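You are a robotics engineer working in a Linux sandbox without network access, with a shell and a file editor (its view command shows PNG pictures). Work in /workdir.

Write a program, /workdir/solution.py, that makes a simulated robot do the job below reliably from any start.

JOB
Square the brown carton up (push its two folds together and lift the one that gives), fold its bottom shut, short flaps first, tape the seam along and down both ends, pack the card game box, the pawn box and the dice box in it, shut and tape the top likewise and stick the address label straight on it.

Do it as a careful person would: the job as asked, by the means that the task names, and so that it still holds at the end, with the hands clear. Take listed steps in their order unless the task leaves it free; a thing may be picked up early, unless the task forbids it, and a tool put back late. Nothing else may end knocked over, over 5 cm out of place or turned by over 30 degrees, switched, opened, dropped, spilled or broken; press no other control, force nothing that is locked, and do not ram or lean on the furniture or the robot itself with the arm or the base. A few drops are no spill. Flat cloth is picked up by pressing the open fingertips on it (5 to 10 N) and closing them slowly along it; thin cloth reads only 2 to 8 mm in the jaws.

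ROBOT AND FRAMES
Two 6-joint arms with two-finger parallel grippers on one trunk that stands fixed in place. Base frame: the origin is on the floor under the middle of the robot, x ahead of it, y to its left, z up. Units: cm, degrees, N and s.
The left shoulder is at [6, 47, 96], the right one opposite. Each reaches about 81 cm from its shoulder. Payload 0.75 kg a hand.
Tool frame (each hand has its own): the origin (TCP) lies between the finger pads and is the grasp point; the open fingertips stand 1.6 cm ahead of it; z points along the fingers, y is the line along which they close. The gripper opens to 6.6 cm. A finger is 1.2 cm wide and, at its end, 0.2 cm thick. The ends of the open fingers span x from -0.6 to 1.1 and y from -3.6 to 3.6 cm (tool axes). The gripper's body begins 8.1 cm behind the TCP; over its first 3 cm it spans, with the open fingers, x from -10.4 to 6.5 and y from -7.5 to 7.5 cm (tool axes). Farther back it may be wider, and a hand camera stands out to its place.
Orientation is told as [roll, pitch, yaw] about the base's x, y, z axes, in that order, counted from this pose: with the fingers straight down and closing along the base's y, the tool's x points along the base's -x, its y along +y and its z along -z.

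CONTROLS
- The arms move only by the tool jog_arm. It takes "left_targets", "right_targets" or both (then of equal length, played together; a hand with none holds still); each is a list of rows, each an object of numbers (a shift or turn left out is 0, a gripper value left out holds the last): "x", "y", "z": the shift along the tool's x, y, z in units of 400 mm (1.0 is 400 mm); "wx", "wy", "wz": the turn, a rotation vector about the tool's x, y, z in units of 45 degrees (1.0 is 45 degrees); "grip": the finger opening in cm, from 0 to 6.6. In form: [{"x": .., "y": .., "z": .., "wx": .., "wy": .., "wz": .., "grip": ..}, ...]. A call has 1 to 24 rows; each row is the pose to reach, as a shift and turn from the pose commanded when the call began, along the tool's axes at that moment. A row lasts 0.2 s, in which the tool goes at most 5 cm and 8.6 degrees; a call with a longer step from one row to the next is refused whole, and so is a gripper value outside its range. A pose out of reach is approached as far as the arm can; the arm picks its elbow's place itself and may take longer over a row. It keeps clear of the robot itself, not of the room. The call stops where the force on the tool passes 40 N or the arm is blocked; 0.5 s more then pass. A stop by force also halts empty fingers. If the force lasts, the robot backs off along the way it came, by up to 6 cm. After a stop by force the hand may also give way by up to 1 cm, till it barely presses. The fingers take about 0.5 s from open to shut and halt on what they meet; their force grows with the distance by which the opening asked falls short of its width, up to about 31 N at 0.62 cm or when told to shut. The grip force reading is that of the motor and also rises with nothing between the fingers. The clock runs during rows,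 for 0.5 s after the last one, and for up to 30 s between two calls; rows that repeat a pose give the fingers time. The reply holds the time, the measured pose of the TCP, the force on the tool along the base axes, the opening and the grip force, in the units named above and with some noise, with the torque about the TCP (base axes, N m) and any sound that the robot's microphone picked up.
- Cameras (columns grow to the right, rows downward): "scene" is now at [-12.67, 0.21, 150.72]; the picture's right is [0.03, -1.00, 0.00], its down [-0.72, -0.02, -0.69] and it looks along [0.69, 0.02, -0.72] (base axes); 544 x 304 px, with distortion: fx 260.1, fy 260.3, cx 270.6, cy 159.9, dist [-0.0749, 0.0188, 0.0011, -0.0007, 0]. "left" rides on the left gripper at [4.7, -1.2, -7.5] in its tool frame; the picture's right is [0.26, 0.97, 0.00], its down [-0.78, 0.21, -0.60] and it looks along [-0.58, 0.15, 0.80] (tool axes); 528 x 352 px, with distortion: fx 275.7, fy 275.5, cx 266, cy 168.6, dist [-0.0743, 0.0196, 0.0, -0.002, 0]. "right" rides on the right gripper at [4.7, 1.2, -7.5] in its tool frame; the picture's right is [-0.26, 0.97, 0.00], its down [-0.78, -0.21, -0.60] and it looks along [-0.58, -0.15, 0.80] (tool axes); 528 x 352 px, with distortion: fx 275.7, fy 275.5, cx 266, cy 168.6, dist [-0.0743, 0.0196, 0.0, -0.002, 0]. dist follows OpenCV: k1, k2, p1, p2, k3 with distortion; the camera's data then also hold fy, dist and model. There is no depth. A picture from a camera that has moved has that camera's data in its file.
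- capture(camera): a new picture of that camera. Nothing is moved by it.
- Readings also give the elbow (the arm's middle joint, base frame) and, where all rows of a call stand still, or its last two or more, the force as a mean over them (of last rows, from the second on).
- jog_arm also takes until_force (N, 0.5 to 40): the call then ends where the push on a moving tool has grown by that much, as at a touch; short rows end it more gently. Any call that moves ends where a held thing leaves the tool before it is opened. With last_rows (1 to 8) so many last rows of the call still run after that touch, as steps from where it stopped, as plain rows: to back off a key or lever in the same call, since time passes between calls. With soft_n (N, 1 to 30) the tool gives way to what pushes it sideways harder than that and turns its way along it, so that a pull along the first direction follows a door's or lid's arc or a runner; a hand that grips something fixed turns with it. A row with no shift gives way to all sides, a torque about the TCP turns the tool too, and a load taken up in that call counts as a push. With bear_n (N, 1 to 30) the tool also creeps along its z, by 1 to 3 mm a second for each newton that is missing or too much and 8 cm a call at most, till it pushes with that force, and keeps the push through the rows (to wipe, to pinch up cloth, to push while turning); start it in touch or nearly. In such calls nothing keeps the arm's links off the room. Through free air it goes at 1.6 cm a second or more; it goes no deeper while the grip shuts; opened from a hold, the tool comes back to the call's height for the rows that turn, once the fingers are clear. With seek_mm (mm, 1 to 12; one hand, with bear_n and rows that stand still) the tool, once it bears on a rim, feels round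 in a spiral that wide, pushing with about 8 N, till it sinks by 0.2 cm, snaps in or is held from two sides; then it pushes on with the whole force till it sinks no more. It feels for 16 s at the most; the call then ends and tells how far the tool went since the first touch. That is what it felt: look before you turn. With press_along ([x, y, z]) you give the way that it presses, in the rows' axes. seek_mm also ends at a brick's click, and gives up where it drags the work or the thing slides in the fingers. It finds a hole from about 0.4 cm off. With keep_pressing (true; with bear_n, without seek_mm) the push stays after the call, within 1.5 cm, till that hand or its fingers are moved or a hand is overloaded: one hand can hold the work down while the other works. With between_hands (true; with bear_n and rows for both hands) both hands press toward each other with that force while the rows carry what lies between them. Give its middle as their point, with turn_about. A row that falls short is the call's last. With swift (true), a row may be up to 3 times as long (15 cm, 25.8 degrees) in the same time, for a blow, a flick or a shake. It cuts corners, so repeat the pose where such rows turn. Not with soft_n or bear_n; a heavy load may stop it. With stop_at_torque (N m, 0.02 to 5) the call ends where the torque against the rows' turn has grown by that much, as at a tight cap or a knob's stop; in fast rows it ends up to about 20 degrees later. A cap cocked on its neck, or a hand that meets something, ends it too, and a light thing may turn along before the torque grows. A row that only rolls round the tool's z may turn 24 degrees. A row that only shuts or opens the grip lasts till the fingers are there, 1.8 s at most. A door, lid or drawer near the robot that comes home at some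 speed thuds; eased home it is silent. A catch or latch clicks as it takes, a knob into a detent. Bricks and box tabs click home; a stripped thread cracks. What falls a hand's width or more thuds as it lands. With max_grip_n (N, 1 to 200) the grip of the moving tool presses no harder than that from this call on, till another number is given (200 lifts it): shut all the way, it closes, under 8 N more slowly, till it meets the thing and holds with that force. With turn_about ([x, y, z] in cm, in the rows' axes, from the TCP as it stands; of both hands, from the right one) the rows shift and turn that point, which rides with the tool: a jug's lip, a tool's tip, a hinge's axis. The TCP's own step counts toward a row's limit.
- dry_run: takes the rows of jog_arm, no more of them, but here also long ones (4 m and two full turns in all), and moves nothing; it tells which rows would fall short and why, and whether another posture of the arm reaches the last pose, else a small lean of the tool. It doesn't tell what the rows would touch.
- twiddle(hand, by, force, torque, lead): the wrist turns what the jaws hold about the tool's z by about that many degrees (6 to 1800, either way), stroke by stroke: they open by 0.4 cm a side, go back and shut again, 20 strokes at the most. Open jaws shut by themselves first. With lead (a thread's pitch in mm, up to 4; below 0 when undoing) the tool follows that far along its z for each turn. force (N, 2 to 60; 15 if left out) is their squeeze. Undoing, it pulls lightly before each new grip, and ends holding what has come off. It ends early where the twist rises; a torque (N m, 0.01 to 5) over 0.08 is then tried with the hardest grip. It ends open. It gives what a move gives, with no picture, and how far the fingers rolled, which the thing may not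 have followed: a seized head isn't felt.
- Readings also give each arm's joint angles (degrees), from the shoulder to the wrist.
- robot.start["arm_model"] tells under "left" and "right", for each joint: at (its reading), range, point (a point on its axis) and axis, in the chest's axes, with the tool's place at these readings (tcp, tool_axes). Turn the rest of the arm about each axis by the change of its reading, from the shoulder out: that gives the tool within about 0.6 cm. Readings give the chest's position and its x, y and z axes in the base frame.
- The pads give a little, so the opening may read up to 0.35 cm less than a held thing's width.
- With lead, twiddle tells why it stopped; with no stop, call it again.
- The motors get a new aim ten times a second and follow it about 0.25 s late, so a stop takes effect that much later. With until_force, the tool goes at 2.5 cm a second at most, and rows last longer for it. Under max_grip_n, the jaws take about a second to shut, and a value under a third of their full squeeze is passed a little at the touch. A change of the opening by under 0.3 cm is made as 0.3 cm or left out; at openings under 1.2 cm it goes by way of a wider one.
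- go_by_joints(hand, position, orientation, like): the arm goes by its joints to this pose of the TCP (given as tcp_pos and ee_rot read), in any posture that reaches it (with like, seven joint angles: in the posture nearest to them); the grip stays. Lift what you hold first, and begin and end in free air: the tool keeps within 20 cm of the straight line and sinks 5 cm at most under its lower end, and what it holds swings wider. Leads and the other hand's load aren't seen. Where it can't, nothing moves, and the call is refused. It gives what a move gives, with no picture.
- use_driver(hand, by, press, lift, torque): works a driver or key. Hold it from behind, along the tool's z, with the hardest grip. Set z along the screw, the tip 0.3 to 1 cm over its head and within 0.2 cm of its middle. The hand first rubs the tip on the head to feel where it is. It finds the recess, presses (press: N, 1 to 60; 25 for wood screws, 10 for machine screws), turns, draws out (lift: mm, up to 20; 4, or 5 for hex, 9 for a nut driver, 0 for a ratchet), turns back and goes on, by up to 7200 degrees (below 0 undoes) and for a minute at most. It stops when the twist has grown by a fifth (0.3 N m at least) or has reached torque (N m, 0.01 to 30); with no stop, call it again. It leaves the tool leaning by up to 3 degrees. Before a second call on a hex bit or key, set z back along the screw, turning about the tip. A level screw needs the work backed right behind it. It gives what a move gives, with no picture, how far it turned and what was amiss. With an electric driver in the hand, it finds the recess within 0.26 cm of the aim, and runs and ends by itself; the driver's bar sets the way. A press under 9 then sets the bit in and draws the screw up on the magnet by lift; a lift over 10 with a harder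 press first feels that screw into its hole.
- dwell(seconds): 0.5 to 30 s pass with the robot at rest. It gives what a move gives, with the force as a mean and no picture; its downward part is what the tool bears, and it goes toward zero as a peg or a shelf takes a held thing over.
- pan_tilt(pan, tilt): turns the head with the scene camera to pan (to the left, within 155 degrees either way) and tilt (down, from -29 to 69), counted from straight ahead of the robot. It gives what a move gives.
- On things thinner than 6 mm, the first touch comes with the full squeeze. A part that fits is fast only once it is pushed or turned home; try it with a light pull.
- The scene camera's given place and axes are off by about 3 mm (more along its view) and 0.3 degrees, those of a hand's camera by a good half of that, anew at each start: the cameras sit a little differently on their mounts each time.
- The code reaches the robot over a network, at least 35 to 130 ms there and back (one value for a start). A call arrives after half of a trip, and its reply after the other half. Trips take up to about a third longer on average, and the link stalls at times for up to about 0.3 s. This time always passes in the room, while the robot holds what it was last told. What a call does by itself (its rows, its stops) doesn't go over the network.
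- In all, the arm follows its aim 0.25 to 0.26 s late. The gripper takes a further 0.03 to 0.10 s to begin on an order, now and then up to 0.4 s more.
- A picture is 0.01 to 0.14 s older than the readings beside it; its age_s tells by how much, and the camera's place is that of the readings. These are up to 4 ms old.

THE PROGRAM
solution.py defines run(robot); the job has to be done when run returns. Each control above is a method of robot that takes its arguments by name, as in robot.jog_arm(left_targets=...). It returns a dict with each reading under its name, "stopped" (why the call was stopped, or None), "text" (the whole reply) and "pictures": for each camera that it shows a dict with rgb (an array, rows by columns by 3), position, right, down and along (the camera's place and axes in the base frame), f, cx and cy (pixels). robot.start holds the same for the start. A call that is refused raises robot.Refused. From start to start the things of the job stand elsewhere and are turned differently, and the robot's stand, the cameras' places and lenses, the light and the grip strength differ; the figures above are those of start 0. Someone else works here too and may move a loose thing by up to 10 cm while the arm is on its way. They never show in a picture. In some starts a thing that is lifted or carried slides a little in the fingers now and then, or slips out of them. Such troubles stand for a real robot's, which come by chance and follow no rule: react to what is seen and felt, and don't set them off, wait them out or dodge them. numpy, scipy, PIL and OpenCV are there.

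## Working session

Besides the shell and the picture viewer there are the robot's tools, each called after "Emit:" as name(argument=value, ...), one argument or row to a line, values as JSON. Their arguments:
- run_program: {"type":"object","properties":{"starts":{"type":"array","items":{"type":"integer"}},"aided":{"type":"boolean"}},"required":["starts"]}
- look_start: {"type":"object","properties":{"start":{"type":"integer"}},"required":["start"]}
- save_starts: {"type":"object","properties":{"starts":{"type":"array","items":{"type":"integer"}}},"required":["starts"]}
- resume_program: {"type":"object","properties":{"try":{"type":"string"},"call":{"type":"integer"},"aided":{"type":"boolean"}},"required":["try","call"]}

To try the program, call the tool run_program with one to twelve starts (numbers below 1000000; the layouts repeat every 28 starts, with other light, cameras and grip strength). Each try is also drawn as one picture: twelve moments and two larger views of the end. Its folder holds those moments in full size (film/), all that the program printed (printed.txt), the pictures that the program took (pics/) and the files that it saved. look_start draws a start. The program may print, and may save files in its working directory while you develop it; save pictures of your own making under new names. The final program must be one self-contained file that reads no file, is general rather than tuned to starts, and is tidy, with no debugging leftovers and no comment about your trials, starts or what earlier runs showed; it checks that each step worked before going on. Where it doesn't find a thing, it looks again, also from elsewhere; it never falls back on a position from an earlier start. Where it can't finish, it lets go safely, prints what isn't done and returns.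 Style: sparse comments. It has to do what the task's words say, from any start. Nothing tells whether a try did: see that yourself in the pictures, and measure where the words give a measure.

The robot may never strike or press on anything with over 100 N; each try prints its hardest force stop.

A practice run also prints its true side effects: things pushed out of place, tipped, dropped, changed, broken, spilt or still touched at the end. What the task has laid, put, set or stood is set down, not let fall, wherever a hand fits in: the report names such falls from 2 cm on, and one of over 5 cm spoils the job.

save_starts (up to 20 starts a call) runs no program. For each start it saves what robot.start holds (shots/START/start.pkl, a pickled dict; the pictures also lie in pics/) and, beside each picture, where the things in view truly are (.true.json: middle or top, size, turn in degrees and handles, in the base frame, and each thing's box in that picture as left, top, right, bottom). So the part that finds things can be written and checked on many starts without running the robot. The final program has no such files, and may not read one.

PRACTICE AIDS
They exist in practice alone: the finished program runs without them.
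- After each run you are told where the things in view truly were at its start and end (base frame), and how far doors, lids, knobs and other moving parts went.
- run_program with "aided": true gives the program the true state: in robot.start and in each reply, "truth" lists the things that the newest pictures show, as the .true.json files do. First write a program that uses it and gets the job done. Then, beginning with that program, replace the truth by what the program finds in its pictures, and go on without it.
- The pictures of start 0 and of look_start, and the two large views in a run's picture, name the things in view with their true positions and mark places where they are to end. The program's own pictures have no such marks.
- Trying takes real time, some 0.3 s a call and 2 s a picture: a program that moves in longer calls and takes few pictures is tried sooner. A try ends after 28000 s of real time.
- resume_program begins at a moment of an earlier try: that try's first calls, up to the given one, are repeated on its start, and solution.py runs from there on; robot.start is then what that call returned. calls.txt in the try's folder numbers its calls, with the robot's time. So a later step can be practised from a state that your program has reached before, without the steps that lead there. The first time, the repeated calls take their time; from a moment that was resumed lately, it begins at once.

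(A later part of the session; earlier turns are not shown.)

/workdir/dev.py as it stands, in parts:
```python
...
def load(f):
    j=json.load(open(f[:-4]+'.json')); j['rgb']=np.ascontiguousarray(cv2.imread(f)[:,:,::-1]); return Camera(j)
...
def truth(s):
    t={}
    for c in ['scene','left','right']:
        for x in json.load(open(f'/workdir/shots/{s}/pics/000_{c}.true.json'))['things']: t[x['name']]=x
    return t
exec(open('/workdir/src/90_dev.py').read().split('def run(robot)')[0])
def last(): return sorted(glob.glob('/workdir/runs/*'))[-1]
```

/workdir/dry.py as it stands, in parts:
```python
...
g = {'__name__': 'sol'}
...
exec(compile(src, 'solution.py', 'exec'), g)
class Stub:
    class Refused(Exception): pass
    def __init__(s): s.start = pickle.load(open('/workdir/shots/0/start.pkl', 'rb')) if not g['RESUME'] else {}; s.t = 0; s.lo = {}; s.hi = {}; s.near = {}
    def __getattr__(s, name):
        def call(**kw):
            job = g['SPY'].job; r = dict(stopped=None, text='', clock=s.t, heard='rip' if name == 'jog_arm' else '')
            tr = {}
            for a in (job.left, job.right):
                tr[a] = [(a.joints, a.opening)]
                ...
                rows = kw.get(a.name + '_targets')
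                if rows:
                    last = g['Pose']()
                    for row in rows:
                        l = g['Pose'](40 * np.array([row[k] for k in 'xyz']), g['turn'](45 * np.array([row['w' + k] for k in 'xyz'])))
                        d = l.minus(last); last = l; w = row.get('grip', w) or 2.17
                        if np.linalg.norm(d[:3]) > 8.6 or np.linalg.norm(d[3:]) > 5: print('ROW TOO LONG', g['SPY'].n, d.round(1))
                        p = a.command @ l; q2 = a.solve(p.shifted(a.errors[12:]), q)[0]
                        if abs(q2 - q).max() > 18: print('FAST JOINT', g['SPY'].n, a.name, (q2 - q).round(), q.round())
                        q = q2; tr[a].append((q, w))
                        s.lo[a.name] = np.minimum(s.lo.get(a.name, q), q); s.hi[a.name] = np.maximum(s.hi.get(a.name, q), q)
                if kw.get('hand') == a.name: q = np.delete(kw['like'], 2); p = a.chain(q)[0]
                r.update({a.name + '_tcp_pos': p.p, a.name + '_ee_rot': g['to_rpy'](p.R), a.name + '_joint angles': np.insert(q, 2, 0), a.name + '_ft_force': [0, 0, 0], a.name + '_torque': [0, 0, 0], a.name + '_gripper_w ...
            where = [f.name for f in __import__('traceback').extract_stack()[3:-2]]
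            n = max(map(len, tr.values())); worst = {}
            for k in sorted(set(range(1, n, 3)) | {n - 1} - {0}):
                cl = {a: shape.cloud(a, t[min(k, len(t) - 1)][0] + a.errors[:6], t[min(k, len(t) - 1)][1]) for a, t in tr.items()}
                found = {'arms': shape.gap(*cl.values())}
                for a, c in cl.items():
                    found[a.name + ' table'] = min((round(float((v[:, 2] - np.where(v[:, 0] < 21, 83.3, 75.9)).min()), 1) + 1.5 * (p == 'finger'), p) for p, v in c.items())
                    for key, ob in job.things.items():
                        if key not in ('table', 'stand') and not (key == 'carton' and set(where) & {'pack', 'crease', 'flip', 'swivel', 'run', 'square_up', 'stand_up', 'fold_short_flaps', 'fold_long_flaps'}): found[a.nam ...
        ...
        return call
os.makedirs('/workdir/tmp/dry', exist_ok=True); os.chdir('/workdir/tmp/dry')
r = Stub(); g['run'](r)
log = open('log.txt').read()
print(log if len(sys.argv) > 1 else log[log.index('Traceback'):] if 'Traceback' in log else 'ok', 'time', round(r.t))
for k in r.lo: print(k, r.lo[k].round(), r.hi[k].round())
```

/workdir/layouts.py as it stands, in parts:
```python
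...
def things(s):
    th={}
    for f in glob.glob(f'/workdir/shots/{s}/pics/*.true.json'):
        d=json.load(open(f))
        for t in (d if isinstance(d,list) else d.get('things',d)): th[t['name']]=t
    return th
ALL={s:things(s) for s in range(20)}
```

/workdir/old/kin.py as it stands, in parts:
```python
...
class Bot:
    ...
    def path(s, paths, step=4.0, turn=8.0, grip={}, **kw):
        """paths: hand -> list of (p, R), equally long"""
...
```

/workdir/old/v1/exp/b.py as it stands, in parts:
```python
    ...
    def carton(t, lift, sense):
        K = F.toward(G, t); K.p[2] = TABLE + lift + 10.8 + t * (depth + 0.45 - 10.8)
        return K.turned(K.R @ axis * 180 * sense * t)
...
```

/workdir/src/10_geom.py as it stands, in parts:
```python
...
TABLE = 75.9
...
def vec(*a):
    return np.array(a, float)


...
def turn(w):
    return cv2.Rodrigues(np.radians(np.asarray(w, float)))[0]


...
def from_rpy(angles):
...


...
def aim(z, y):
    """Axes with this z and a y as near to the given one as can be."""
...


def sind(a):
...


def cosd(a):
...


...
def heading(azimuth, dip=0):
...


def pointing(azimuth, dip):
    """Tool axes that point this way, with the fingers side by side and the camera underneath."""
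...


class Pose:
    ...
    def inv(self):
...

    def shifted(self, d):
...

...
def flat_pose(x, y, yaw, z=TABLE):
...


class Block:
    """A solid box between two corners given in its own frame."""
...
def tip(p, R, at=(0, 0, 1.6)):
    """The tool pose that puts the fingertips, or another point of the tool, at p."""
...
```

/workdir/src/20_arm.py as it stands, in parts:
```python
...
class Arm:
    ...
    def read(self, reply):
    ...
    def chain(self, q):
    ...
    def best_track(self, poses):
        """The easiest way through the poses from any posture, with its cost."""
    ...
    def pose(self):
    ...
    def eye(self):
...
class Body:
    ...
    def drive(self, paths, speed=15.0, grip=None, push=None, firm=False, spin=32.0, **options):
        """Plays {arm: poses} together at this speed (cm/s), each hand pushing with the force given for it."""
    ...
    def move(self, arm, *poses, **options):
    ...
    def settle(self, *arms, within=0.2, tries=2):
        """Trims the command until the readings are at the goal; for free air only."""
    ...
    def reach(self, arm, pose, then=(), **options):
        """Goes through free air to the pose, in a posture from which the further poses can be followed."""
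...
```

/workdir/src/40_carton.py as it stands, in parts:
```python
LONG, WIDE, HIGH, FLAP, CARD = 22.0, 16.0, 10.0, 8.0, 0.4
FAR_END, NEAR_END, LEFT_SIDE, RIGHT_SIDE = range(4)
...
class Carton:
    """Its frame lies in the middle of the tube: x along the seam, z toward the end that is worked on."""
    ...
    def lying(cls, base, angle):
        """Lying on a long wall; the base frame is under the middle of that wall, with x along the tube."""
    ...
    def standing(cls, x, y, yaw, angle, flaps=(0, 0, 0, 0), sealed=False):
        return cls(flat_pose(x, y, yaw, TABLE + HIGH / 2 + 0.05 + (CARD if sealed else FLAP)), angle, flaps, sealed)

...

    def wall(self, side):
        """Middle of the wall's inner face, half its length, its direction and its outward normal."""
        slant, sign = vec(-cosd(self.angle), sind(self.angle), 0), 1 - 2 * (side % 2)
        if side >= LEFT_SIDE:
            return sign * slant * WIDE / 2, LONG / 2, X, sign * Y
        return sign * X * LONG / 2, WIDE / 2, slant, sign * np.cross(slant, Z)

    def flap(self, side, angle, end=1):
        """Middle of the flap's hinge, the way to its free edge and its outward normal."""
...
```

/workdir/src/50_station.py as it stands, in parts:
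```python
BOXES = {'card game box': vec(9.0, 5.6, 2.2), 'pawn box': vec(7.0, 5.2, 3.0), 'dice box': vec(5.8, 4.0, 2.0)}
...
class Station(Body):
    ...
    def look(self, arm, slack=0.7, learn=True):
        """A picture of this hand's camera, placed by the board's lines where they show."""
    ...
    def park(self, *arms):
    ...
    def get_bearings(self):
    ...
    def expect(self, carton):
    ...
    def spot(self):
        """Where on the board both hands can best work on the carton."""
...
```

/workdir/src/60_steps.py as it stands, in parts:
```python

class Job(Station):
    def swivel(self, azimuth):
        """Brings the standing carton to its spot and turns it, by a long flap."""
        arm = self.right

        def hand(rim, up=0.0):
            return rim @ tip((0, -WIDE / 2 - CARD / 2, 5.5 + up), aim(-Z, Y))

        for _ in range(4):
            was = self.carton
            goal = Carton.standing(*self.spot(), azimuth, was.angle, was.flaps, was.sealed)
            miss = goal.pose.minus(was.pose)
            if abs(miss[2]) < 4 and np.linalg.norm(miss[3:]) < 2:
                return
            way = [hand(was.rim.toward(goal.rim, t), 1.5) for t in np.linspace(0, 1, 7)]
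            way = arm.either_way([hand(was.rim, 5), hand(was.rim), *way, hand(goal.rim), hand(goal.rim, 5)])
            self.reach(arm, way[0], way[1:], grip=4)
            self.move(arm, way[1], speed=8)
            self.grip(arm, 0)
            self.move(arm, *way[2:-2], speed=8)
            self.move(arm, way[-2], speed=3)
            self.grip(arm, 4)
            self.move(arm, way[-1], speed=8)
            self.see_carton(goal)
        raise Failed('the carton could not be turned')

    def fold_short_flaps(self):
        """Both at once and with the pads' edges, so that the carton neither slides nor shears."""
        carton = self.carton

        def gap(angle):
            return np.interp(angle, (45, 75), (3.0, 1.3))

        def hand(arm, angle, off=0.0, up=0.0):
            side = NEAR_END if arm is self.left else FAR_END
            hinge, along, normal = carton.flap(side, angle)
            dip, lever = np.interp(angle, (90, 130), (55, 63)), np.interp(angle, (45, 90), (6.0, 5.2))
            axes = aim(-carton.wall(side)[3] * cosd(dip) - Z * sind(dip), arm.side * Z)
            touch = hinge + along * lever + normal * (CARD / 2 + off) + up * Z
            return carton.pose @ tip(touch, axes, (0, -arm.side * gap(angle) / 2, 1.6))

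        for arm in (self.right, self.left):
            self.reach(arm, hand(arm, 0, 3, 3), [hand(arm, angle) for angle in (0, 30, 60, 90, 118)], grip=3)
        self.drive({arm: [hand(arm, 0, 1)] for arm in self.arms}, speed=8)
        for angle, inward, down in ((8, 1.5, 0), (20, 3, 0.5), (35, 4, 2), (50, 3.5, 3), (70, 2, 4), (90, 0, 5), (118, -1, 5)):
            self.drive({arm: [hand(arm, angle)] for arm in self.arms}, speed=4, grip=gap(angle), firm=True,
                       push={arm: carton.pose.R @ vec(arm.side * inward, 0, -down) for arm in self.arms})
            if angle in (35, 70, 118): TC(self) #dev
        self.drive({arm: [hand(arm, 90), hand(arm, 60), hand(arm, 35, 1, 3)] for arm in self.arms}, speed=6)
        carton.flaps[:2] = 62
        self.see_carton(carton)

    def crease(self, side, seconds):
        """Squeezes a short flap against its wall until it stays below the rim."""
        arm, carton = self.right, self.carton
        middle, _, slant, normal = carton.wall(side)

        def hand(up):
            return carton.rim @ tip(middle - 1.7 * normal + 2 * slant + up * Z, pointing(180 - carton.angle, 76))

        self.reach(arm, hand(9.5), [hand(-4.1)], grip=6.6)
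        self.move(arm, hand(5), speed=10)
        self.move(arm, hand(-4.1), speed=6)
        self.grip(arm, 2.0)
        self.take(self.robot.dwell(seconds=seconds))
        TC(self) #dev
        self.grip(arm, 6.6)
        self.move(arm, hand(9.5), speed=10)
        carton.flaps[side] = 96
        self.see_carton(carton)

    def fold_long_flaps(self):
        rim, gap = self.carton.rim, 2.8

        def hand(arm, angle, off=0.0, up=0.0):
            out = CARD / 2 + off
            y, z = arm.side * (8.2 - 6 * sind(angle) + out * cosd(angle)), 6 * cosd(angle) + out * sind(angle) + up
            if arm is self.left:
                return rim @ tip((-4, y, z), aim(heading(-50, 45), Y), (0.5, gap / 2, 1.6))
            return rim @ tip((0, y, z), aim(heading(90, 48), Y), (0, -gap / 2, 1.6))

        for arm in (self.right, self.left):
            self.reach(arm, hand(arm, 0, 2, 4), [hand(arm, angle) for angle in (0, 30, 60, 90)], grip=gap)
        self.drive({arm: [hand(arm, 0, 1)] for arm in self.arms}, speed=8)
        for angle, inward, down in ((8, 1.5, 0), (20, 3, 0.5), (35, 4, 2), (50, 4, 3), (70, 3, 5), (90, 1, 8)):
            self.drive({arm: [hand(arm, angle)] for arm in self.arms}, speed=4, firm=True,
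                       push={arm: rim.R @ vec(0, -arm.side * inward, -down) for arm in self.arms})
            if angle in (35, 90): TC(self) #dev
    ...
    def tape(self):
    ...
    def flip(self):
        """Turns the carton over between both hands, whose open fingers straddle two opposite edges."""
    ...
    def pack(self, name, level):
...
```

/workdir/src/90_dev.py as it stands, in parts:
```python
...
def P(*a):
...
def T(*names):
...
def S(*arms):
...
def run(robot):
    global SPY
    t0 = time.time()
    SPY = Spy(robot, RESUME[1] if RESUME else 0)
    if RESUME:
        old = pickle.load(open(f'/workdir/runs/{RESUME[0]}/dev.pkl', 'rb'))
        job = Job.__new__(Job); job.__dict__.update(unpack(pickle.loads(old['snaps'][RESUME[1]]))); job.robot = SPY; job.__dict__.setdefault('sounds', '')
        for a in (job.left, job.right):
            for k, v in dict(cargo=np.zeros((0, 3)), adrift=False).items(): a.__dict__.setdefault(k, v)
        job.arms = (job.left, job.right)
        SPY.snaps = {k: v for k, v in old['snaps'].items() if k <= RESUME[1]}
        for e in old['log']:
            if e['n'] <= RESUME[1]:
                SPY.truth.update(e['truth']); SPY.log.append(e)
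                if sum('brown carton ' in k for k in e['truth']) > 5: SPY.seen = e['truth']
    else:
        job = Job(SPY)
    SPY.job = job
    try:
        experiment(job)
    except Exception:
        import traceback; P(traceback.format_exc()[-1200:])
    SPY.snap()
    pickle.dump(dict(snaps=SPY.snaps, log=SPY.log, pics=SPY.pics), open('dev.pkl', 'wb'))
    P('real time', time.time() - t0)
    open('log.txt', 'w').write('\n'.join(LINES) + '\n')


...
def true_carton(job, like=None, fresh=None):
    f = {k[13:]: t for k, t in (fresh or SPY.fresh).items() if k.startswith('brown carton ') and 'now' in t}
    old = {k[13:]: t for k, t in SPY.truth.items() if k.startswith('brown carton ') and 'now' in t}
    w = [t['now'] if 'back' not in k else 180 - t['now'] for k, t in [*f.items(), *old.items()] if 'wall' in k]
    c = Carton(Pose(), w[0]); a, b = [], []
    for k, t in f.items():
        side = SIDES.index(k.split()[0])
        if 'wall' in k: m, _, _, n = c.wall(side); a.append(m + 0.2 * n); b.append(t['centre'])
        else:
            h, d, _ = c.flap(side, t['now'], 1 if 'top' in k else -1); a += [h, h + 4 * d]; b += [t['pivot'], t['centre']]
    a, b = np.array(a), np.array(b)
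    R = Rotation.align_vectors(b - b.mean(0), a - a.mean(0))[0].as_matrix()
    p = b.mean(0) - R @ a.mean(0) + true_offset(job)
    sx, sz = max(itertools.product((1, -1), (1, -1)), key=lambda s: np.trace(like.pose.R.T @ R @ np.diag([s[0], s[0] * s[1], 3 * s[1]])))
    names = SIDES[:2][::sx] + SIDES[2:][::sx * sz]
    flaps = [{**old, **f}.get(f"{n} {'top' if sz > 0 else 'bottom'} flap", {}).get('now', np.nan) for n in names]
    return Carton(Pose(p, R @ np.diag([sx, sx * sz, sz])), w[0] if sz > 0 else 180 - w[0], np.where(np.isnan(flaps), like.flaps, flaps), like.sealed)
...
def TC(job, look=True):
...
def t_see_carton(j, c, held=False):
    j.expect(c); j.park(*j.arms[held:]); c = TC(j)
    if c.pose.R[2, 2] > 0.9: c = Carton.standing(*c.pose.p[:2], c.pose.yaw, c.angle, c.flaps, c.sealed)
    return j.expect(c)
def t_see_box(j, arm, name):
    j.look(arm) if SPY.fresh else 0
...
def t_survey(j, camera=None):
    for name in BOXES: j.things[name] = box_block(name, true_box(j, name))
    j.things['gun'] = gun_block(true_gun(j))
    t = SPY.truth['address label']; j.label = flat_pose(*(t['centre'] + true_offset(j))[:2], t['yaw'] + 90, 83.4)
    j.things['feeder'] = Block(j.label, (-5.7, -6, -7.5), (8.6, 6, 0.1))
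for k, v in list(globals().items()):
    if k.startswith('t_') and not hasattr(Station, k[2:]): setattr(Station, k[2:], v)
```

View /workdir/tmp/m.png

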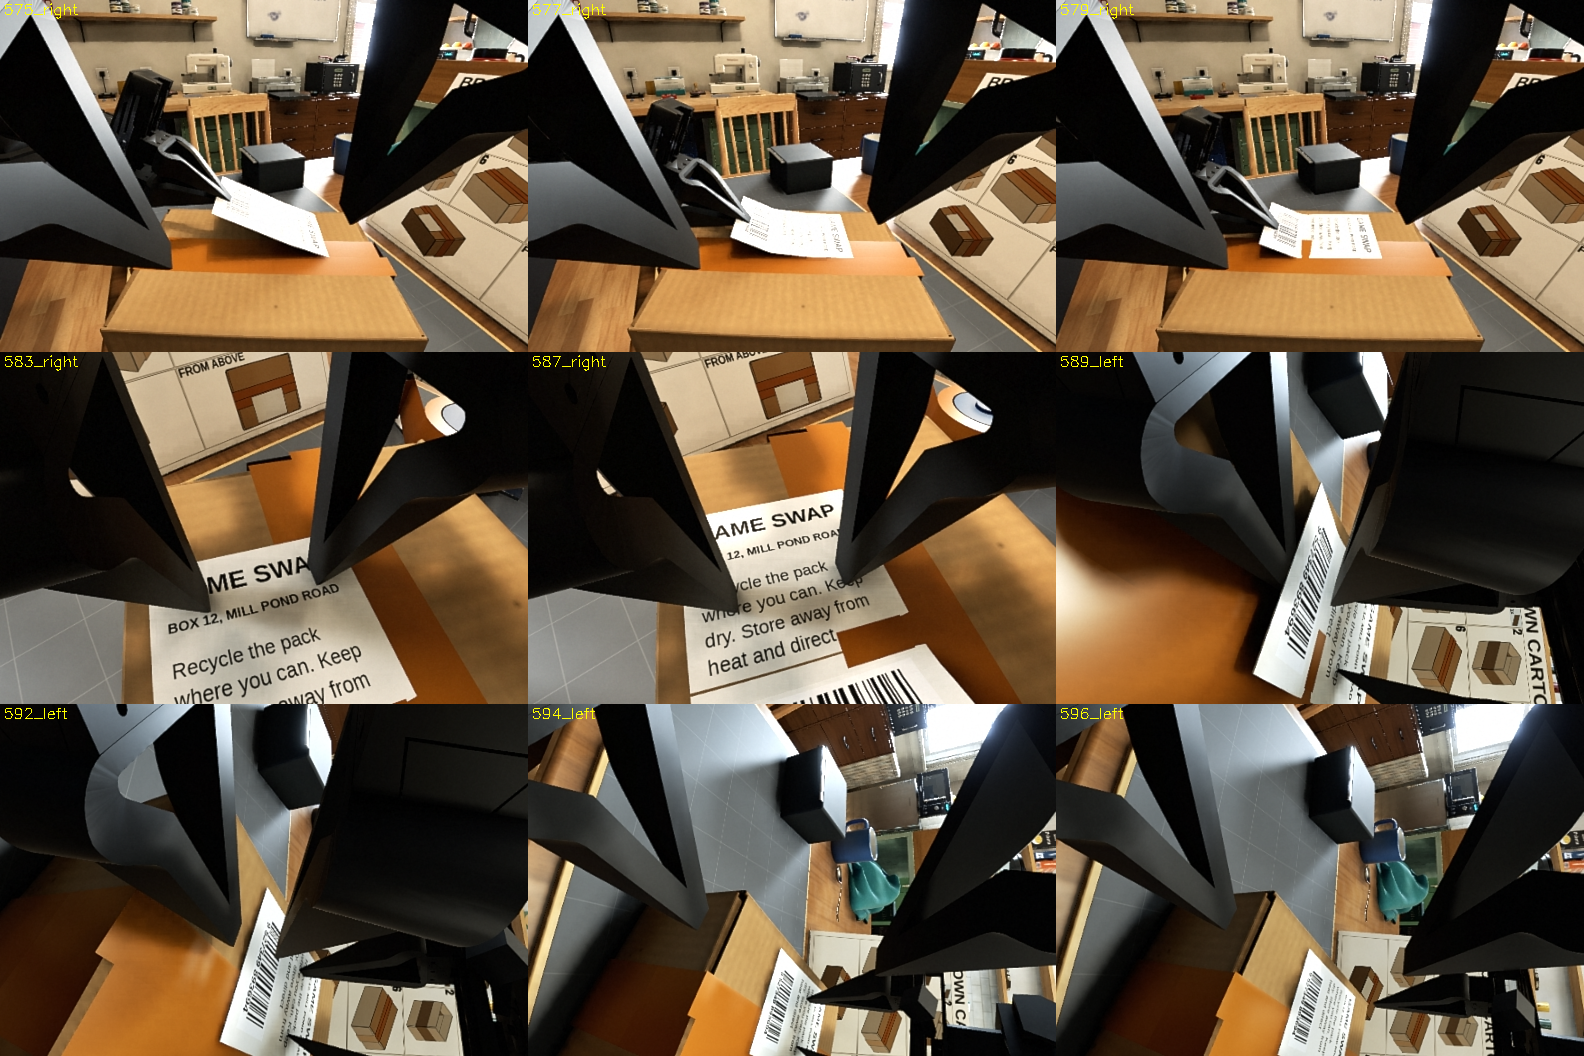

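```bash
cd /workdir; cat layouts.py; python3 - <<'E'
import sys; sys.path.insert(0,'/workdir')
import io,contextlib
with contextlib.redirect_stdout(io.StringIO()):
    from layouts import ALL
print(type(ALL)); a=ALL[3]; print({k:(v['centre'],v.get('yaw'),v.get('now')) for k,v in a.items()})
E
cat runs/020_start0/log.txt runs/021_start0/log.txt | grep -v "left wall" | cut -c1-150 | sed 's/bottom.*//' | tail -42
```

```text
import json,glob,pickle
def things(s):
    th={}
    for f in glob.glob(f'/workdir/shots/{s}/pics/*.true.json'):
        d=json.load(open(f))
        for t in (d if isinstance(d,list) else d.get('things',d)): th[t['name']]=t
    return th
ALL={s:things(s) for s in range(20)}
<class 'dict'>
[22] r tip [ 43.1 -32.3  78.5] miss [ 0.4  0.1  0.  -0.1  0.2 -0.2] F [-0.9 -8.3 -3.8] w 6.59
[22]   wall 2.8 
[24] l tip [47.3  2.3 76.3] miss [-0.5 -0.3  0.1  0.1 -0.3  0.2] F [-1.6 13.1  3.3] w 4.98
[24] r tip [ 43.2 -32.3  78.6] miss [ 0.5  0.2 -0.4  0.   0.2 -0.1] F [ -0.1 -10.6  -3.3] w 6.59
[24]   wall 8.0 
[27] l tip [47.2  2.3 76.3] miss [-0.7 -0.   0.3  0.1 -0.3  0.2] F [-0.8 16.8  2.1] w 4.98
[27] r tip [ 43.3 -32.   80.6] miss [ 0.7 -0.1 -0.6  0.2  0.1 -0. ] F [ -1.3 -13.5  -1.8] w 6.61
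[27]   wall 15.2 
[28] l tip [47.2  2.3 76.3] miss [-0.7  0.1  0.6  0.1 -0.3  0.2] F [ 8.7  4.5 -1.7] w 4.98
[28] r tip [ 43.7 -30.3  84.8] miss [ 1.1 -0.4 -0.4  0.3  0.2  0.3] F [ -1.  -10.3   0.8] w 6.59
[28]   wall 31.6 
[29] l tip [47.2  2.3 76.4] miss [-0.5  0.1  0.6  0.1 -0.2  0.2] F [ 8.4  2.7 -1.6] w 5.0
[29] r tip [ 43.9 -27.6  88.3] miss [ 1.  -1.  -0.3  0.3  0.4  0.6] F [ 0.5 -7.3  2.6] w 6.59
[29]   wall 47.5 
[30] l tip [47.2  2.3 76.5] miss [-0.3  0.1  0.4  0.1 -0.2  0.3] F [ 7.4  1.7 -3.6] w 5.0
[30] r tip [ 44.3 -24.4  90.7] miss [ 0.8 -0.6 -0.3  0.2  0.2  0.6] F [-6.7 -8.2  8.5] w 6.59
[30]   wall 62.2 
[31] l tip [47.3  2.4 76.6] miss [-0.3 -0.1  0.4  0.2 -0.1  0.3] F [1.9 4.7 6.1] w 4.98
[31] r tip [ 44.8 -20.3  92.4] miss [ 1.  -0.6 -0.4  0.3  0.5  0.9] F [-3.8 -6.6 13.5] w 6.59
[31]   wall 78.6 
[32] l tip [47.3  2.3 76.6] miss [-0.7 -0.3  0.3  0.2 -0.1  0.3] F [2.7 2.6 4.5] w 4.98
[32] r tip [ 45.  -16.1  92.9] miss [ 1.5 -1.1  0.3  0.1  0.6  0.8] F [-2.6 -4.9  5. ] w 6.59
[32]   wall 94.1 
[34] real time 61.98
[33] l tip [46.1 -5.7 77.6] miss [ 0.2  0.5 -0.2 -0.1 -0.2 -0.2] F [-6.4  8.8  1.4] w 5.0
[33] r tip [ 43.9 -24.3  92.9] miss [ 0.6 -0.3  0.4 -0.1  0.4  0.2] F [4.1 1.4 1.9] w 6.59
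[33]   wall 96.0 
[34] l tip [48.8 -3.7 77.6] miss [ 0.  -0.6  2.1  2.6  1.8 -0.2] F [ 2.6 10.1 -0.2] w 5.0
[34] r tip [ 45.4 -21.9  92.4] miss [-0.8  0.6 -2.   0.5 -1.3  0. ] F [ -7.6 -12.2  14.5] w 6.59
[34]   wall 106.1 
[35]   wall 107.9 
[37] r tip [ 45.1 -16.4  90.3] miss [-0.4  0.6  0.4 -0.2  0.4 -0.6] F [-4.6 -3.5  2.2] w 6.59
[37]   wall 121.8 
[38] r tip [ 45.3 -13.4  88. ] miss [-0.3  0.5  0.2 -0.4  0.1 -0.5] F [-4.9 -6.3  4.7] w 6.59
[38]   wall 135.0 
[39] r tip [ 46.7 -11.5  87.9] miss [ 0.8 -1.4 -1.1  0.7 -0.2  2.2] F [-11.7 -11.8  25.3] w 6.59
[39]   wall 135.0 
[41]   wall 88.4 
[42]   wall 83.1 
[43]   wall 83.1 
[44]   wall 83.1 
[45] real time 39.92Traceback (most recent call last):
  File "<stdin>", line 5, in <module>
KeyError: 'centre'
```

```bash
cd /workdir && python3 - <<'E'
s=open('src/40_carton.py').read()
s=s.replace("(CARD if sealed else FLAP)), angle","(CARD / 2 if sealed else FLAP)), angle")
s=s.replace('''    def wall(self, side):''','''    def other_end(self):
        return Carton(self.pose @ Pose(R=turn(180 * X)), 180 - self.angle)

    def wall(self, side):''')
open('src/40_carton.py','w').write(s)
s=open('src/60_steps.py').read()
s=s.replace('''class Job(Station):
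''','''class Job(Station):
    def square_up(self, force):
        """Pushes the folds together, lifts the right one and bends it on past square, against the spring-back."""
        left, right = self.arms
        start, first = self.carton.base, self.carton.angle
        across = start.R @ Y
        shift = min(max(start.p[1] + 17, 6), (self.board.inv() @ start.p)[1] + 9)

        def base(angle):
            return start.shifted(-across * np.interp(angle, (45, 60, 75, 88), (0, min(shift, 7), min(shift, 12), shift)))

        def stop(angle, lean, off=0.0, up=0.0):
            tilt = np.interp(angle, (15, 45, 60, 75, 88), (22, 28, 35, 40, 44))
            axes = turn(-Y * lean) @ aim(heading(-90, 90 - tilt), X)
            touch = vec(-2, LONG / 2 + 0.3 + off, 1.1 * sind(tilt) + 0.2 * sind(lean) + angle / 90 + up)
            return base(angle) @ tip(touch, axes, (-0.55, 0, 1.6))

        def lift(angle, off=0.0, up=0.0):
            tilt = np.interp(angle, (30, 70, 100, 150), (3.5, 10, 10, 4))
            touch = vec(-2, 6.5 - LONG / 2 - WIDE * cosd(angle) - off, 2 * CARD + WIDE * sind(angle) + up)
            return base(angle) @ tip(touch, from_rpy((tilt, 0, 0)), (0, 3.3, 1.6))

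        def press(angle, squeeze, down=0.0, up=0.0):
            self.drive({left: [stop(min(angle, 88), lean)], right: [lift(angle, up=up)]}, speed=2 + angle / 20,
                       push={left: -squeeze * across, right: squeeze * across - down * Z})
            S(left, right); TC(self) #dev
            return (left.pose.p - left.goal.p - right.pose.p + right.goal.p) @ across > -2.2

        lean = min(range(0, 36, 5), key=lambda lean: lean / 4 + left.best_track(
            [stop(0, lean, -3, 6), stop(0, lean, -3, 1), *(stop(angle, lean) for angle in (0, 45, 60, 75, 88))])[1])
        P('shift', shift, 'lean', lean) #dev
        self.reach(right, lift(first, 1, 7), [lift(angle) for angle in (first, 45, 90, 135)], grip=6.6)
        self.reach(left, stop(0, lean, -3, 6), [stop(0, lean), stop(88, lean)], grip=0)
        self.drive({left: [stop(0, lean, -3, 1.1), stop(0, lean, 1.6, 1.1), stop(0, lean, 1, 0.2)],
                    right: [lift(first, 1, 3), lift(first, 1, 1), lift(first, 0.8, -0.15)]}, speed=5)
        press(first, force, up=-0.15)
        stages = ((8, force), (15, force), (30, 9), (45, 7), (60, 5), (75, 4), (88, 4))
        if all(press(angle, squeeze) for angle, squeeze in stages if angle > first):
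            self.drive({left: [stop(88, lean, 4)], right: [lift(100, up=0.4)]}, speed=5, push={right: 2 * across - 8 * Z})
            S(left, right); TC(self) #dev
            self.move(left, stop(88, lean, 6, 4), stop(88, lean, 18, 16))
            self.move(right, *(lift(angle, up=0.6) for angle in (110, 120, 128, 136)), speed=6, push={right: 1.5 * across - 6 * Z})
            S(right); TC(self) #dev
            self.move(right, *(lift(angle, up=0.8) for angle in (120, 105, 90)), lift(88, 2, 5), speed=8)
        else:
            self.drive({arm: [arm.goal.shifted(2 * arm.side * across + 5 * Z)] for arm in self.arms}, speed=8)
        self.see_carton(Carton.lying(base(88), 83))

    def stand_up(self, azimuth):
        """Stands the lying tube on its far end, by the upper long flap of the near one."""
        arm, was = self.right, self.carton.other_end()
        goal = Carton.standing(*self.spot(), azimuth, was.angle)
        hinge, along, normal = was.flap(RIGHT_SIDE, 0)

        def carried(part, up):
            tilt = min(90, 126 * part)
            x, y, _ = was.pose.p + (goal.pose.p - was.pose.p) * part
            axes = turn(Z * (azimuth - was.pose.yaw) * part) @ was.pose.R @ turn(X * tilt)
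            return Pose((x, y, TABLE + (HIGH / 2 + FLAP) * sind(tilt) + (WIDE / 2 + CARD) * cosd(tilt) + up), axes)

        def way(slant):
            grip = tip(hinge + along * 5.5 + X * sind(slant), aim(X * sind(slant) - along * cosd(slant), -normal))
            return [was.pose @ grip.shifted(along * back) for back in (7, 0)] + [
                carried(part, up) @ grip for part, up in ((0, 2.5), *((k / 7, 6) for k in range(1, 7)), (1, 2), (1, 0))]

        poses = min((way(slant) for slant in (10, 20, 0, 30)), key=lambda poses: arm.best_track(poses)[1])
        self.reach(arm, poses[0], poses[1:], grip=4)
        self.move(arm, poses[1], speed=6)
        self.grip(arm, 0)
        S(arm) #dev
        arm.load = (0.08, 10 * Z)
        self.move(arm, *poses[2:-1], speed=8)
        arm.load = (0.0, np.zeros(3))
        S(arm); TC(self) #dev
        self.move(arm, poses[-1], speed=3)
        self.grip(arm, 4)
        self.move(arm, poses[-1].shifted(5 * Z), speed=8)
        self.see_carton(goal)

''')
s+='''
    def stick_label(self):
        """Peels the label off by its free end, lays it on a flap from the other end on, and smooths it."""
        left, right = self.arms
        place = self.carton.rim @ Pose((0, 3.6, CARD / 2))

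        def pinch(x, z):
            return tip((x, 0, z), aim(heading(0, 25), -Z))

        def wipe(x, z=0.0):
            return place @ tip((x, 0, z), pointing(0, 90))

        arc = [pinch(-4.4, 1.1), pinch(-4.2, 2), pinch(-3.4, 4.2), pinch(-2.2, 6.6), pinch(-2.2, 12)]
        self.reach(left, self.label @ pinch(-10, 1), [self.label @ pinch(-4.4, 0)], grip=3)
        self.move(left, self.label @ pinch(-7.5, 0.2), speed=6)
        self.settle(left, within=0.12)
        self.move(left, self.label @ pinch(-4.4, 0.2), speed=4)
        self.grip(left, 0)
        self.move(left, *(self.label @ pose for pose in arc), speed=3)
        left.cargo = np.array([(x, 2.5, 11.5) for x in (-3.8, 3.8)])
        self.reach(left, place @ arc[-1], [place @ arc[0]])
        self.move(left, place @ pinch(-2.2, 8.5), speed=6)
        self.settle(left, within=0.12)
        self.look(left) #dev
        self.move(left, *(place @ pose for pose in arc[-2::-1]), speed=4)
        self.reach(right, wipe(3.5, 6), [wipe(5), wipe(-5)], grip=4)
        self.move(right, wipe(3.5, 1), speed=6)
        self.move(right, wipe(3.5), speed=3, push={right: -6 * Z})
        self.grip(left, 1.5)
        self.move(left, place @ pinch(-8, 1.5), speed=3)
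        self.move(left, place @ pinch(-15, 6), speed=8)
        self.park(left)
        for opening in (4.0, 6.0, 1.6):
            self.move(right, right.goal.shifted(Z), speed=5)
            self.move(right, wipe(5, 1), speed=8, grip=opening)
            self.move(right, wipe(5), speed=3, push={right: -5 * Z})
            self.move(right, wipe(-5.2), speed=3, push={right: -5 * Z})
            S(right); TC(self); T('address') #dev
        self.move(right, right.goal.shifted(6 * Z), speed=8)
        self.see_carton(self.carton)

    def close_end(self):
        self.swivel(-60)
        self.fold_short_flaps()
        for side in (FAR_END, NEAR_END):
            self.crease(side, 10)
        self.swivel(-30)
        self.fold_long_flaps()
        self.tape()

    def work(self):
        self.get_bearings()
        self.square_up(11)
        self.stand_up(-60)
        self.close_end()
        self.flip()
        self.swivel(-60)
        for name, level in zip(BOXES, (1.0, 3.0, 5.9)):
            self.pack(name, level)
        self.close_end()
        self.stick_label()
'''
open('src/60_steps.py','w').write(s)

s=open('dry.py').read()
s=s.replace("class Stub:","""import layouts
N = int(os.environ.get('LAYOUT', 0))
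class Stub:""")
s=s.replace("pickle.load(open('/workdir/shots/0/start.pkl', 'rb')) if not g['RESUME']","pickle.load(open(f'/workdir/shots/{N}/start.pkl', 'rb')) if not g['RESUME']")
s=s.replace("r = Stub(); g['run'](r)","""r = Stub()
if not g['RESUME']:
    th = layouts.ALL[N]; b = th['packing board']
    def find_board(c): g['SPY'].truth.update(th); return g['flat_pose'](*b['centre'][:2], b['yaw'] + 90)
    g['find_board'] = find_board; g['locate_camera'] = lambda c, b, s: (c.pose, np.eye(6) * 1e-4)
    def survey(j, c=None):
        g['t_survey'](j); j.expect(g['true_carton'](j, g['Carton'].lying(j.board, 2), th))
    g['Station'].survey = survey
for k, v in list(g.items()):
    if k.startswith('t_see'): setattr(g['Station'], k[2:], v)
g['run'](r)""")
s=s.replace("os.makedirs('/workdir/tmp/dry', exist_ok=True); os.chdir('/workdir/tmp/dry')","os.makedirs(f'/workdir/tmp/dry{N}', exist_ok=True); os.chdir(f'/workdir/tmp/dry{N}')")
s=s.replace("""                r.update({a.name + '_tcp_pos'""","""                if rows and s.exact.get(a) is not None: q = s.exact[a] - a.errors[:6]; p = a.chain(q)[0]
                r.update({a.name + '_tcp_pos'""")
s=s.replace("s.near = {}","s.near = {}; s.exact = {}")
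s=s.replace("g['run'](r)\n","""plain = g['short_steps']
def short_steps(plans):
    out = plain(plans); r.exact = {a: st[:24][-1][3] for a, st in out.items()}; return out
g['short_steps'] = short_steps
g['STIFFNESS'] *= 1e3
g['run'](r)
""")
s=s.replace("            where = [","            s.exact = {}\n            where = [")
open('dry.py','w').write(s)
s=open('src/90_dev.py').read()
s=s.replace("""    j.things['feeder'] = Block(j.label, (-5.7, -6, -7.5), (8.6, 6, 0.1))
""","""    j.things['feeder'] = Block(j.label, (-5.7, -6, -7.5), (8.6, 6, 0.1))
    if SPY.fresh: j.expect(true_carton(j, Carton.lying(j.board, 2)))
""")
s=s.replace("""    c = Carton(Pose(), w[0]); a, b = [], []
""","""    c = Carton(Pose(), w[0]); a, b = [], []
    if 'brown carton' in (fresh or SPY.fresh): f['front wall'] = dict((fresh or SPY.fresh)['brown carton'])
""")
s=s.replace("""    if c.pose.R[2, 2] > 0.9: c = Carton.standing(*c.pose.p[:2], c.pose.yaw, c.angle, c.flaps, c.sealed)
""","""    if c.pose.R[2, 2] > 0.9: c = Carton.standing(*c.pose.p[:2], c.pose.yaw, c.angle, c.flaps, c.sealed)
    else: c = Carton.lying(flat_pose(*c.base.p[:2], c.base.yaw), c.angle)
""")
open('src/90_dev.py','w').write(s)
E
echo "def experiment(j): j.work()" > exp/full.py; ./mk exp/full.py; time LAYOUT=0 python3 dry.py
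```

```text
NEAR 131 right carton 1.1 gun tape go move
NEAR 138 arms 1.5 d405 gun run make_way move
NEAR 140 arms 2.1 finger gun press go move
NEAR 147 right carton 0.1 gun hover go move
NEAR 163 right table 0.3 gun tape return_gun move
FAST JOINT 167 left [ -1. -17.  26.  -1.  -9.   1.] [ 46.  57.  25.  38.  62. -51.]
NEAR 174 right gun -0.2 d405 work flip carry
NEAR 184 left card game box 0.8 d405 work flip carry
NEAR 186 right gun 0.5 cam work flip carry
FAST JOINT 232 left [  1.  11. -18.  -1.   6.   7.] [ 42.  46.  51.  -6.  69. 112.]
NEAR 380 arms 1.4 finger gun press go move
ok time 774
left [ -18.  -37.   24. -109.  -61. -122.] [ 79.  62. 118. 114.  98. 143.]
right [ -18.  -52.   45. -121.   21. -147.] [103.  58. 147.  96. 111. 173.]
real	0m18.523s
user	0m18.424s
sys	0m0.196s
```

```bash
cd /workdir && cat > dryall <<'E'
#!/bin/bash
cd /workdir; export OMP_NUM_THREADS=1 OPENBLAS_NUM_THREADS=1
echo ${@:-$(seq 0 19)} | tr ' ' '\n' | xargs -P2 -I{} sh -c 'LAYOUT={} python3 dry.py > tmp/dry_{}.txt 2>&1'
for n in ${@:-$(seq 0 19)}; do echo "== $n $(grep -h shift tmp/dry$n/log.txt | cut -d' ' -f2-)"; grep -v "^left\|^right\|^ok\|gun tape\|gun hover\|gun press\|make_way\|^  \|^Trace\|^ time" tmp/dry_$n.txt | sed 's/ work / /; s/NEAR //' | cut -c1-110; grep -A99 Trace tmp/dry_$n.txt | grep -o "in [a-z_]*$" | tr '\n' ' '; done
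E
chmod +x dryall; sed -i 's/format_exc()\[-1200:\]/format_exc()/' src/90_dev.py; sed -i 's/abs(q2 - q).max() > 18/abs(q2 - q).max() > 24/' dry.py; ./mk exp/full.py; time ./dryall
```

```text
== 0 shift 7.68 lean 0
FAST JOINT 167 left [ -1. -17.  26.  -1.  -9.   1.] [ 46.  57.  25.  38.  62. -51.]
174 right gun -0.2 d405 flip carry
184 left card game box 0.8 d405 flip carry
186 right gun 0.5 cam flip carry
== 1 shift 6 lean 15
176 right gun 0.2 d405 flip carry
186 left card game box 0.8 d405 flip carry
sol.Failed: there is no place to hand the pawn box over

[223] real time 8.88
in run in experiment in work in pack in relay_place == 2 shift 17.06 lean 0
sol.Failed: the right arm has no posture for the at [ 35. -21.  92.]

[42] real time 1.23
in run in experiment in work in stand_up in reach == 3 shift 6 lean 20
176 right gun 0.2 d405 flip carry
== 4 shift 17.03 lean 0
176 right gun -0.2 d405 flip carry
186 right gun 0.4 cam flip carry
== 5 shift 6 lean 5
17 left feeder -0.6 cam square_up
28 left feeder -1.3 cam square_up <genexpr> press
sol.Failed: the left arm has no posture for the at [ 36.  -7. 105.]

[54] real time 2.1
in run in experiment in work in close_end in fold_short_flaps in reach == 6 shift 12.8 lean 0
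FAST JOINT 167 left [ -1. -17.  26.  -1.  -9.   1.] [ 46.  57.  25.  38.  62. -51.]
174 right gun -0.2 d405 flip carry
184 right gun 0.8 cam flip carry
187 left feeder 1.1 d405 flip carry
sol.Failed: the pawn box is out of reach

[232] real time 9.81
in run in experiment in work in pack == 7 shift 11.83 lean 0
FAST JOINT 167 left [ -1. -17.  26.  -1.  -9.   1.] [ 46.  57.  25.  38.  62. -51.]
174 right gun -0.2 d405 flip carry
186 right gun 0.5 cam flip carry
== 8 shift 6.99 lean 5
FAST JOINT 167 left [ -1. -17.  25.  -1.  -9.   1.] [ 46.  56.  25.  38.  62. -51.]
174 right gun -0.2 d405 flip carry
184 left card game box 0.8 d405 flip carry
186 right gun 1.0 cam flip carry
== 9 shift 6 lean 10
sol.Failed: the left arm has no posture for the at [ 36.  -9. 105.]

[54] real time 2.18
in run in experiment in work in close_end in fold_short_flaps in reach == 10 shift 9.05 lean 0
FAST JOINT 167 left [ -1. -18.  26.  -1.  -9.   1.] [ 46.  57.  25.  38.  62. -51.]
174 right gun -0.2 d405 flip carry
184 left pawn box -0.0 d405 flip carry
186 left feeder 0.2 d405 flip carry
== 11 shift 6 lean 5
sol.Failed: the left arm has no posture for the at [ 36.  -8. 105.]

[54] real time 2.17
in run in experiment in work in close_end in fold_short_flaps in reach == 12 shift 15.21 lean 5
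FAST JOINT 165 left [ -1. -17.  25.  -1.  -9.   2.] [ 46.  56.  26.  38.  61. -52.]
172 right gun -0.2 d405 flip carry
182 right gun 0.4 cam flip carry
sol.Failed: there is no place to hand the card game box over

[200] real time 8.47
in run in experiment in work in pack in relay_place == 13 shift 10.75 lean 5
FAST JOINT 165 left [ -1. -17.  26.  -1.  -9.   1.] [ 46.  57.  25.  38.  62. -51.]
172 right gun -0.2 d405 flip carry
182 right gun 1.0 cam flip carry
== 14 shift 6 lean 10
sol.Failed: the left hand cannot reach [ 39. -14.  95.]

[66] real time 2.5
in run in experiment in work in close_end in fold_short_flaps in drive in plan == 15 shift 15.44 lean 0
FAST JOINT 167 left [ -1. -17.  26.  -1.  -9.   1.] [ 46.  56.  25.  38.  62. -51.]
174 right gun -0.2 d405 flip carry
184 right gun 0.4 cam flip carry
== 16 shift 12.96 lean 0
FAST JOINT 167 left [ -1. -17.  26.  -1.  -9.   1.] [ 46.  56.  25.  38.  62. -51.]
174 right gun -0.2 d405 flip carry
184 right gun 0.9 cam flip carry
== 17 shift 8.2 lean 0
30 left pawn box 1.1 cam square_up <genexpr> press
FAST JOINT 167 left [ -1. -17.  26.  -1.  -9.   1.] [ 46.  57.  25.  38.  62. -51.]
174 right gun -0.2 d405 flip carry
184 left pawn box -0.0 d405 flip carry
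186 left feeder 0.5 d405 flip carry
186 right gun 0.9 cam flip carry
== 18 shift 6 lean 20
sol.Failed: the left arm has no posture for the at [ 37.  -8. 105.]

[54] real time 2.08
in run in experiment in work in close_end in fold_short_flaps in reach == 19 shift 16.49 lean 0
176 right gun -0.2 d405 flip carry
186 right gun 0.4 cam flip carry
real	2m2.348s
user	3m50.534s
sys	0m1.500s
```

```bash
cd /workdir && cat > tmp/plan.py <<'E'
import sys; sys.path.insert(0,'/workdir')
import numpy as np, cv2
from layouts import ALL
S=4
tiles=[]
for n in range(20):
    im=np.full((64*S,120*S,3),255,np.uint8)
    def px(p): return (int((55-p[1])*S), int((84-p[0])*S))
    for k,t in ALL[n].items():
        if 'centre' not in t: continue
        c=np.array(t['centre'][:2])
        if 'size' in t and 'yaw' in t and ('carton' not in k or 'leaf' in k):
            a=np.radians(t['yaw']); u=np.array([np.cos(a),np.sin(a)]); v=np.array([-u[1],u[0]])
            pts=[px(c+u*t['size'][0]/2*i+v*t['size'][1]/2*j) for i,j in ((1,1),(1,-1),(-1,-1),(-1,1))]
            col={'card game box':(0,0,220),'pawn box':(0,160,0),'dice box':(220,0,0)}.get(k,(90,90,90))
            cv2.polylines(im,[np.array(pts)],True,col,1,cv2.LINE_AA)
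    t=ALL[n].get('brown carton front bottom flap'); b=ALL[n]['packing board']
    if t:
        a=np.radians(b['yaw']+90); u=np.array([np.cos(a),np.sin(a)]); v=np.array([-u[1],u[0]]); c=np.array(t['centre'][:2])+9*u
        cv2.polylines(im,[np.array([px(c+u*i+v*j) for i,j in ((13,11),(13,-27),(-13,-27),(-13,11))])],True,(0,120,200),1,cv2.LINE_AA)
    for s in (47,-47): cv2.circle(im,px((6,s)),59*S,(200,200,200),1)
    cv2.line(im,px((21,55)),px((21,-65)),(0,0,0)); cv2.putText(im,str(n),(4,18),0,0.6,(0,0,0),2)
    tiles.append(im)
cv2.imwrite('tmp/m.png',np.vstack([np.hstack(tiles[i:i+4]) for i in range(0,20,4)]))
E
python3 tmp/plan.py
```

```text
(no output)
```

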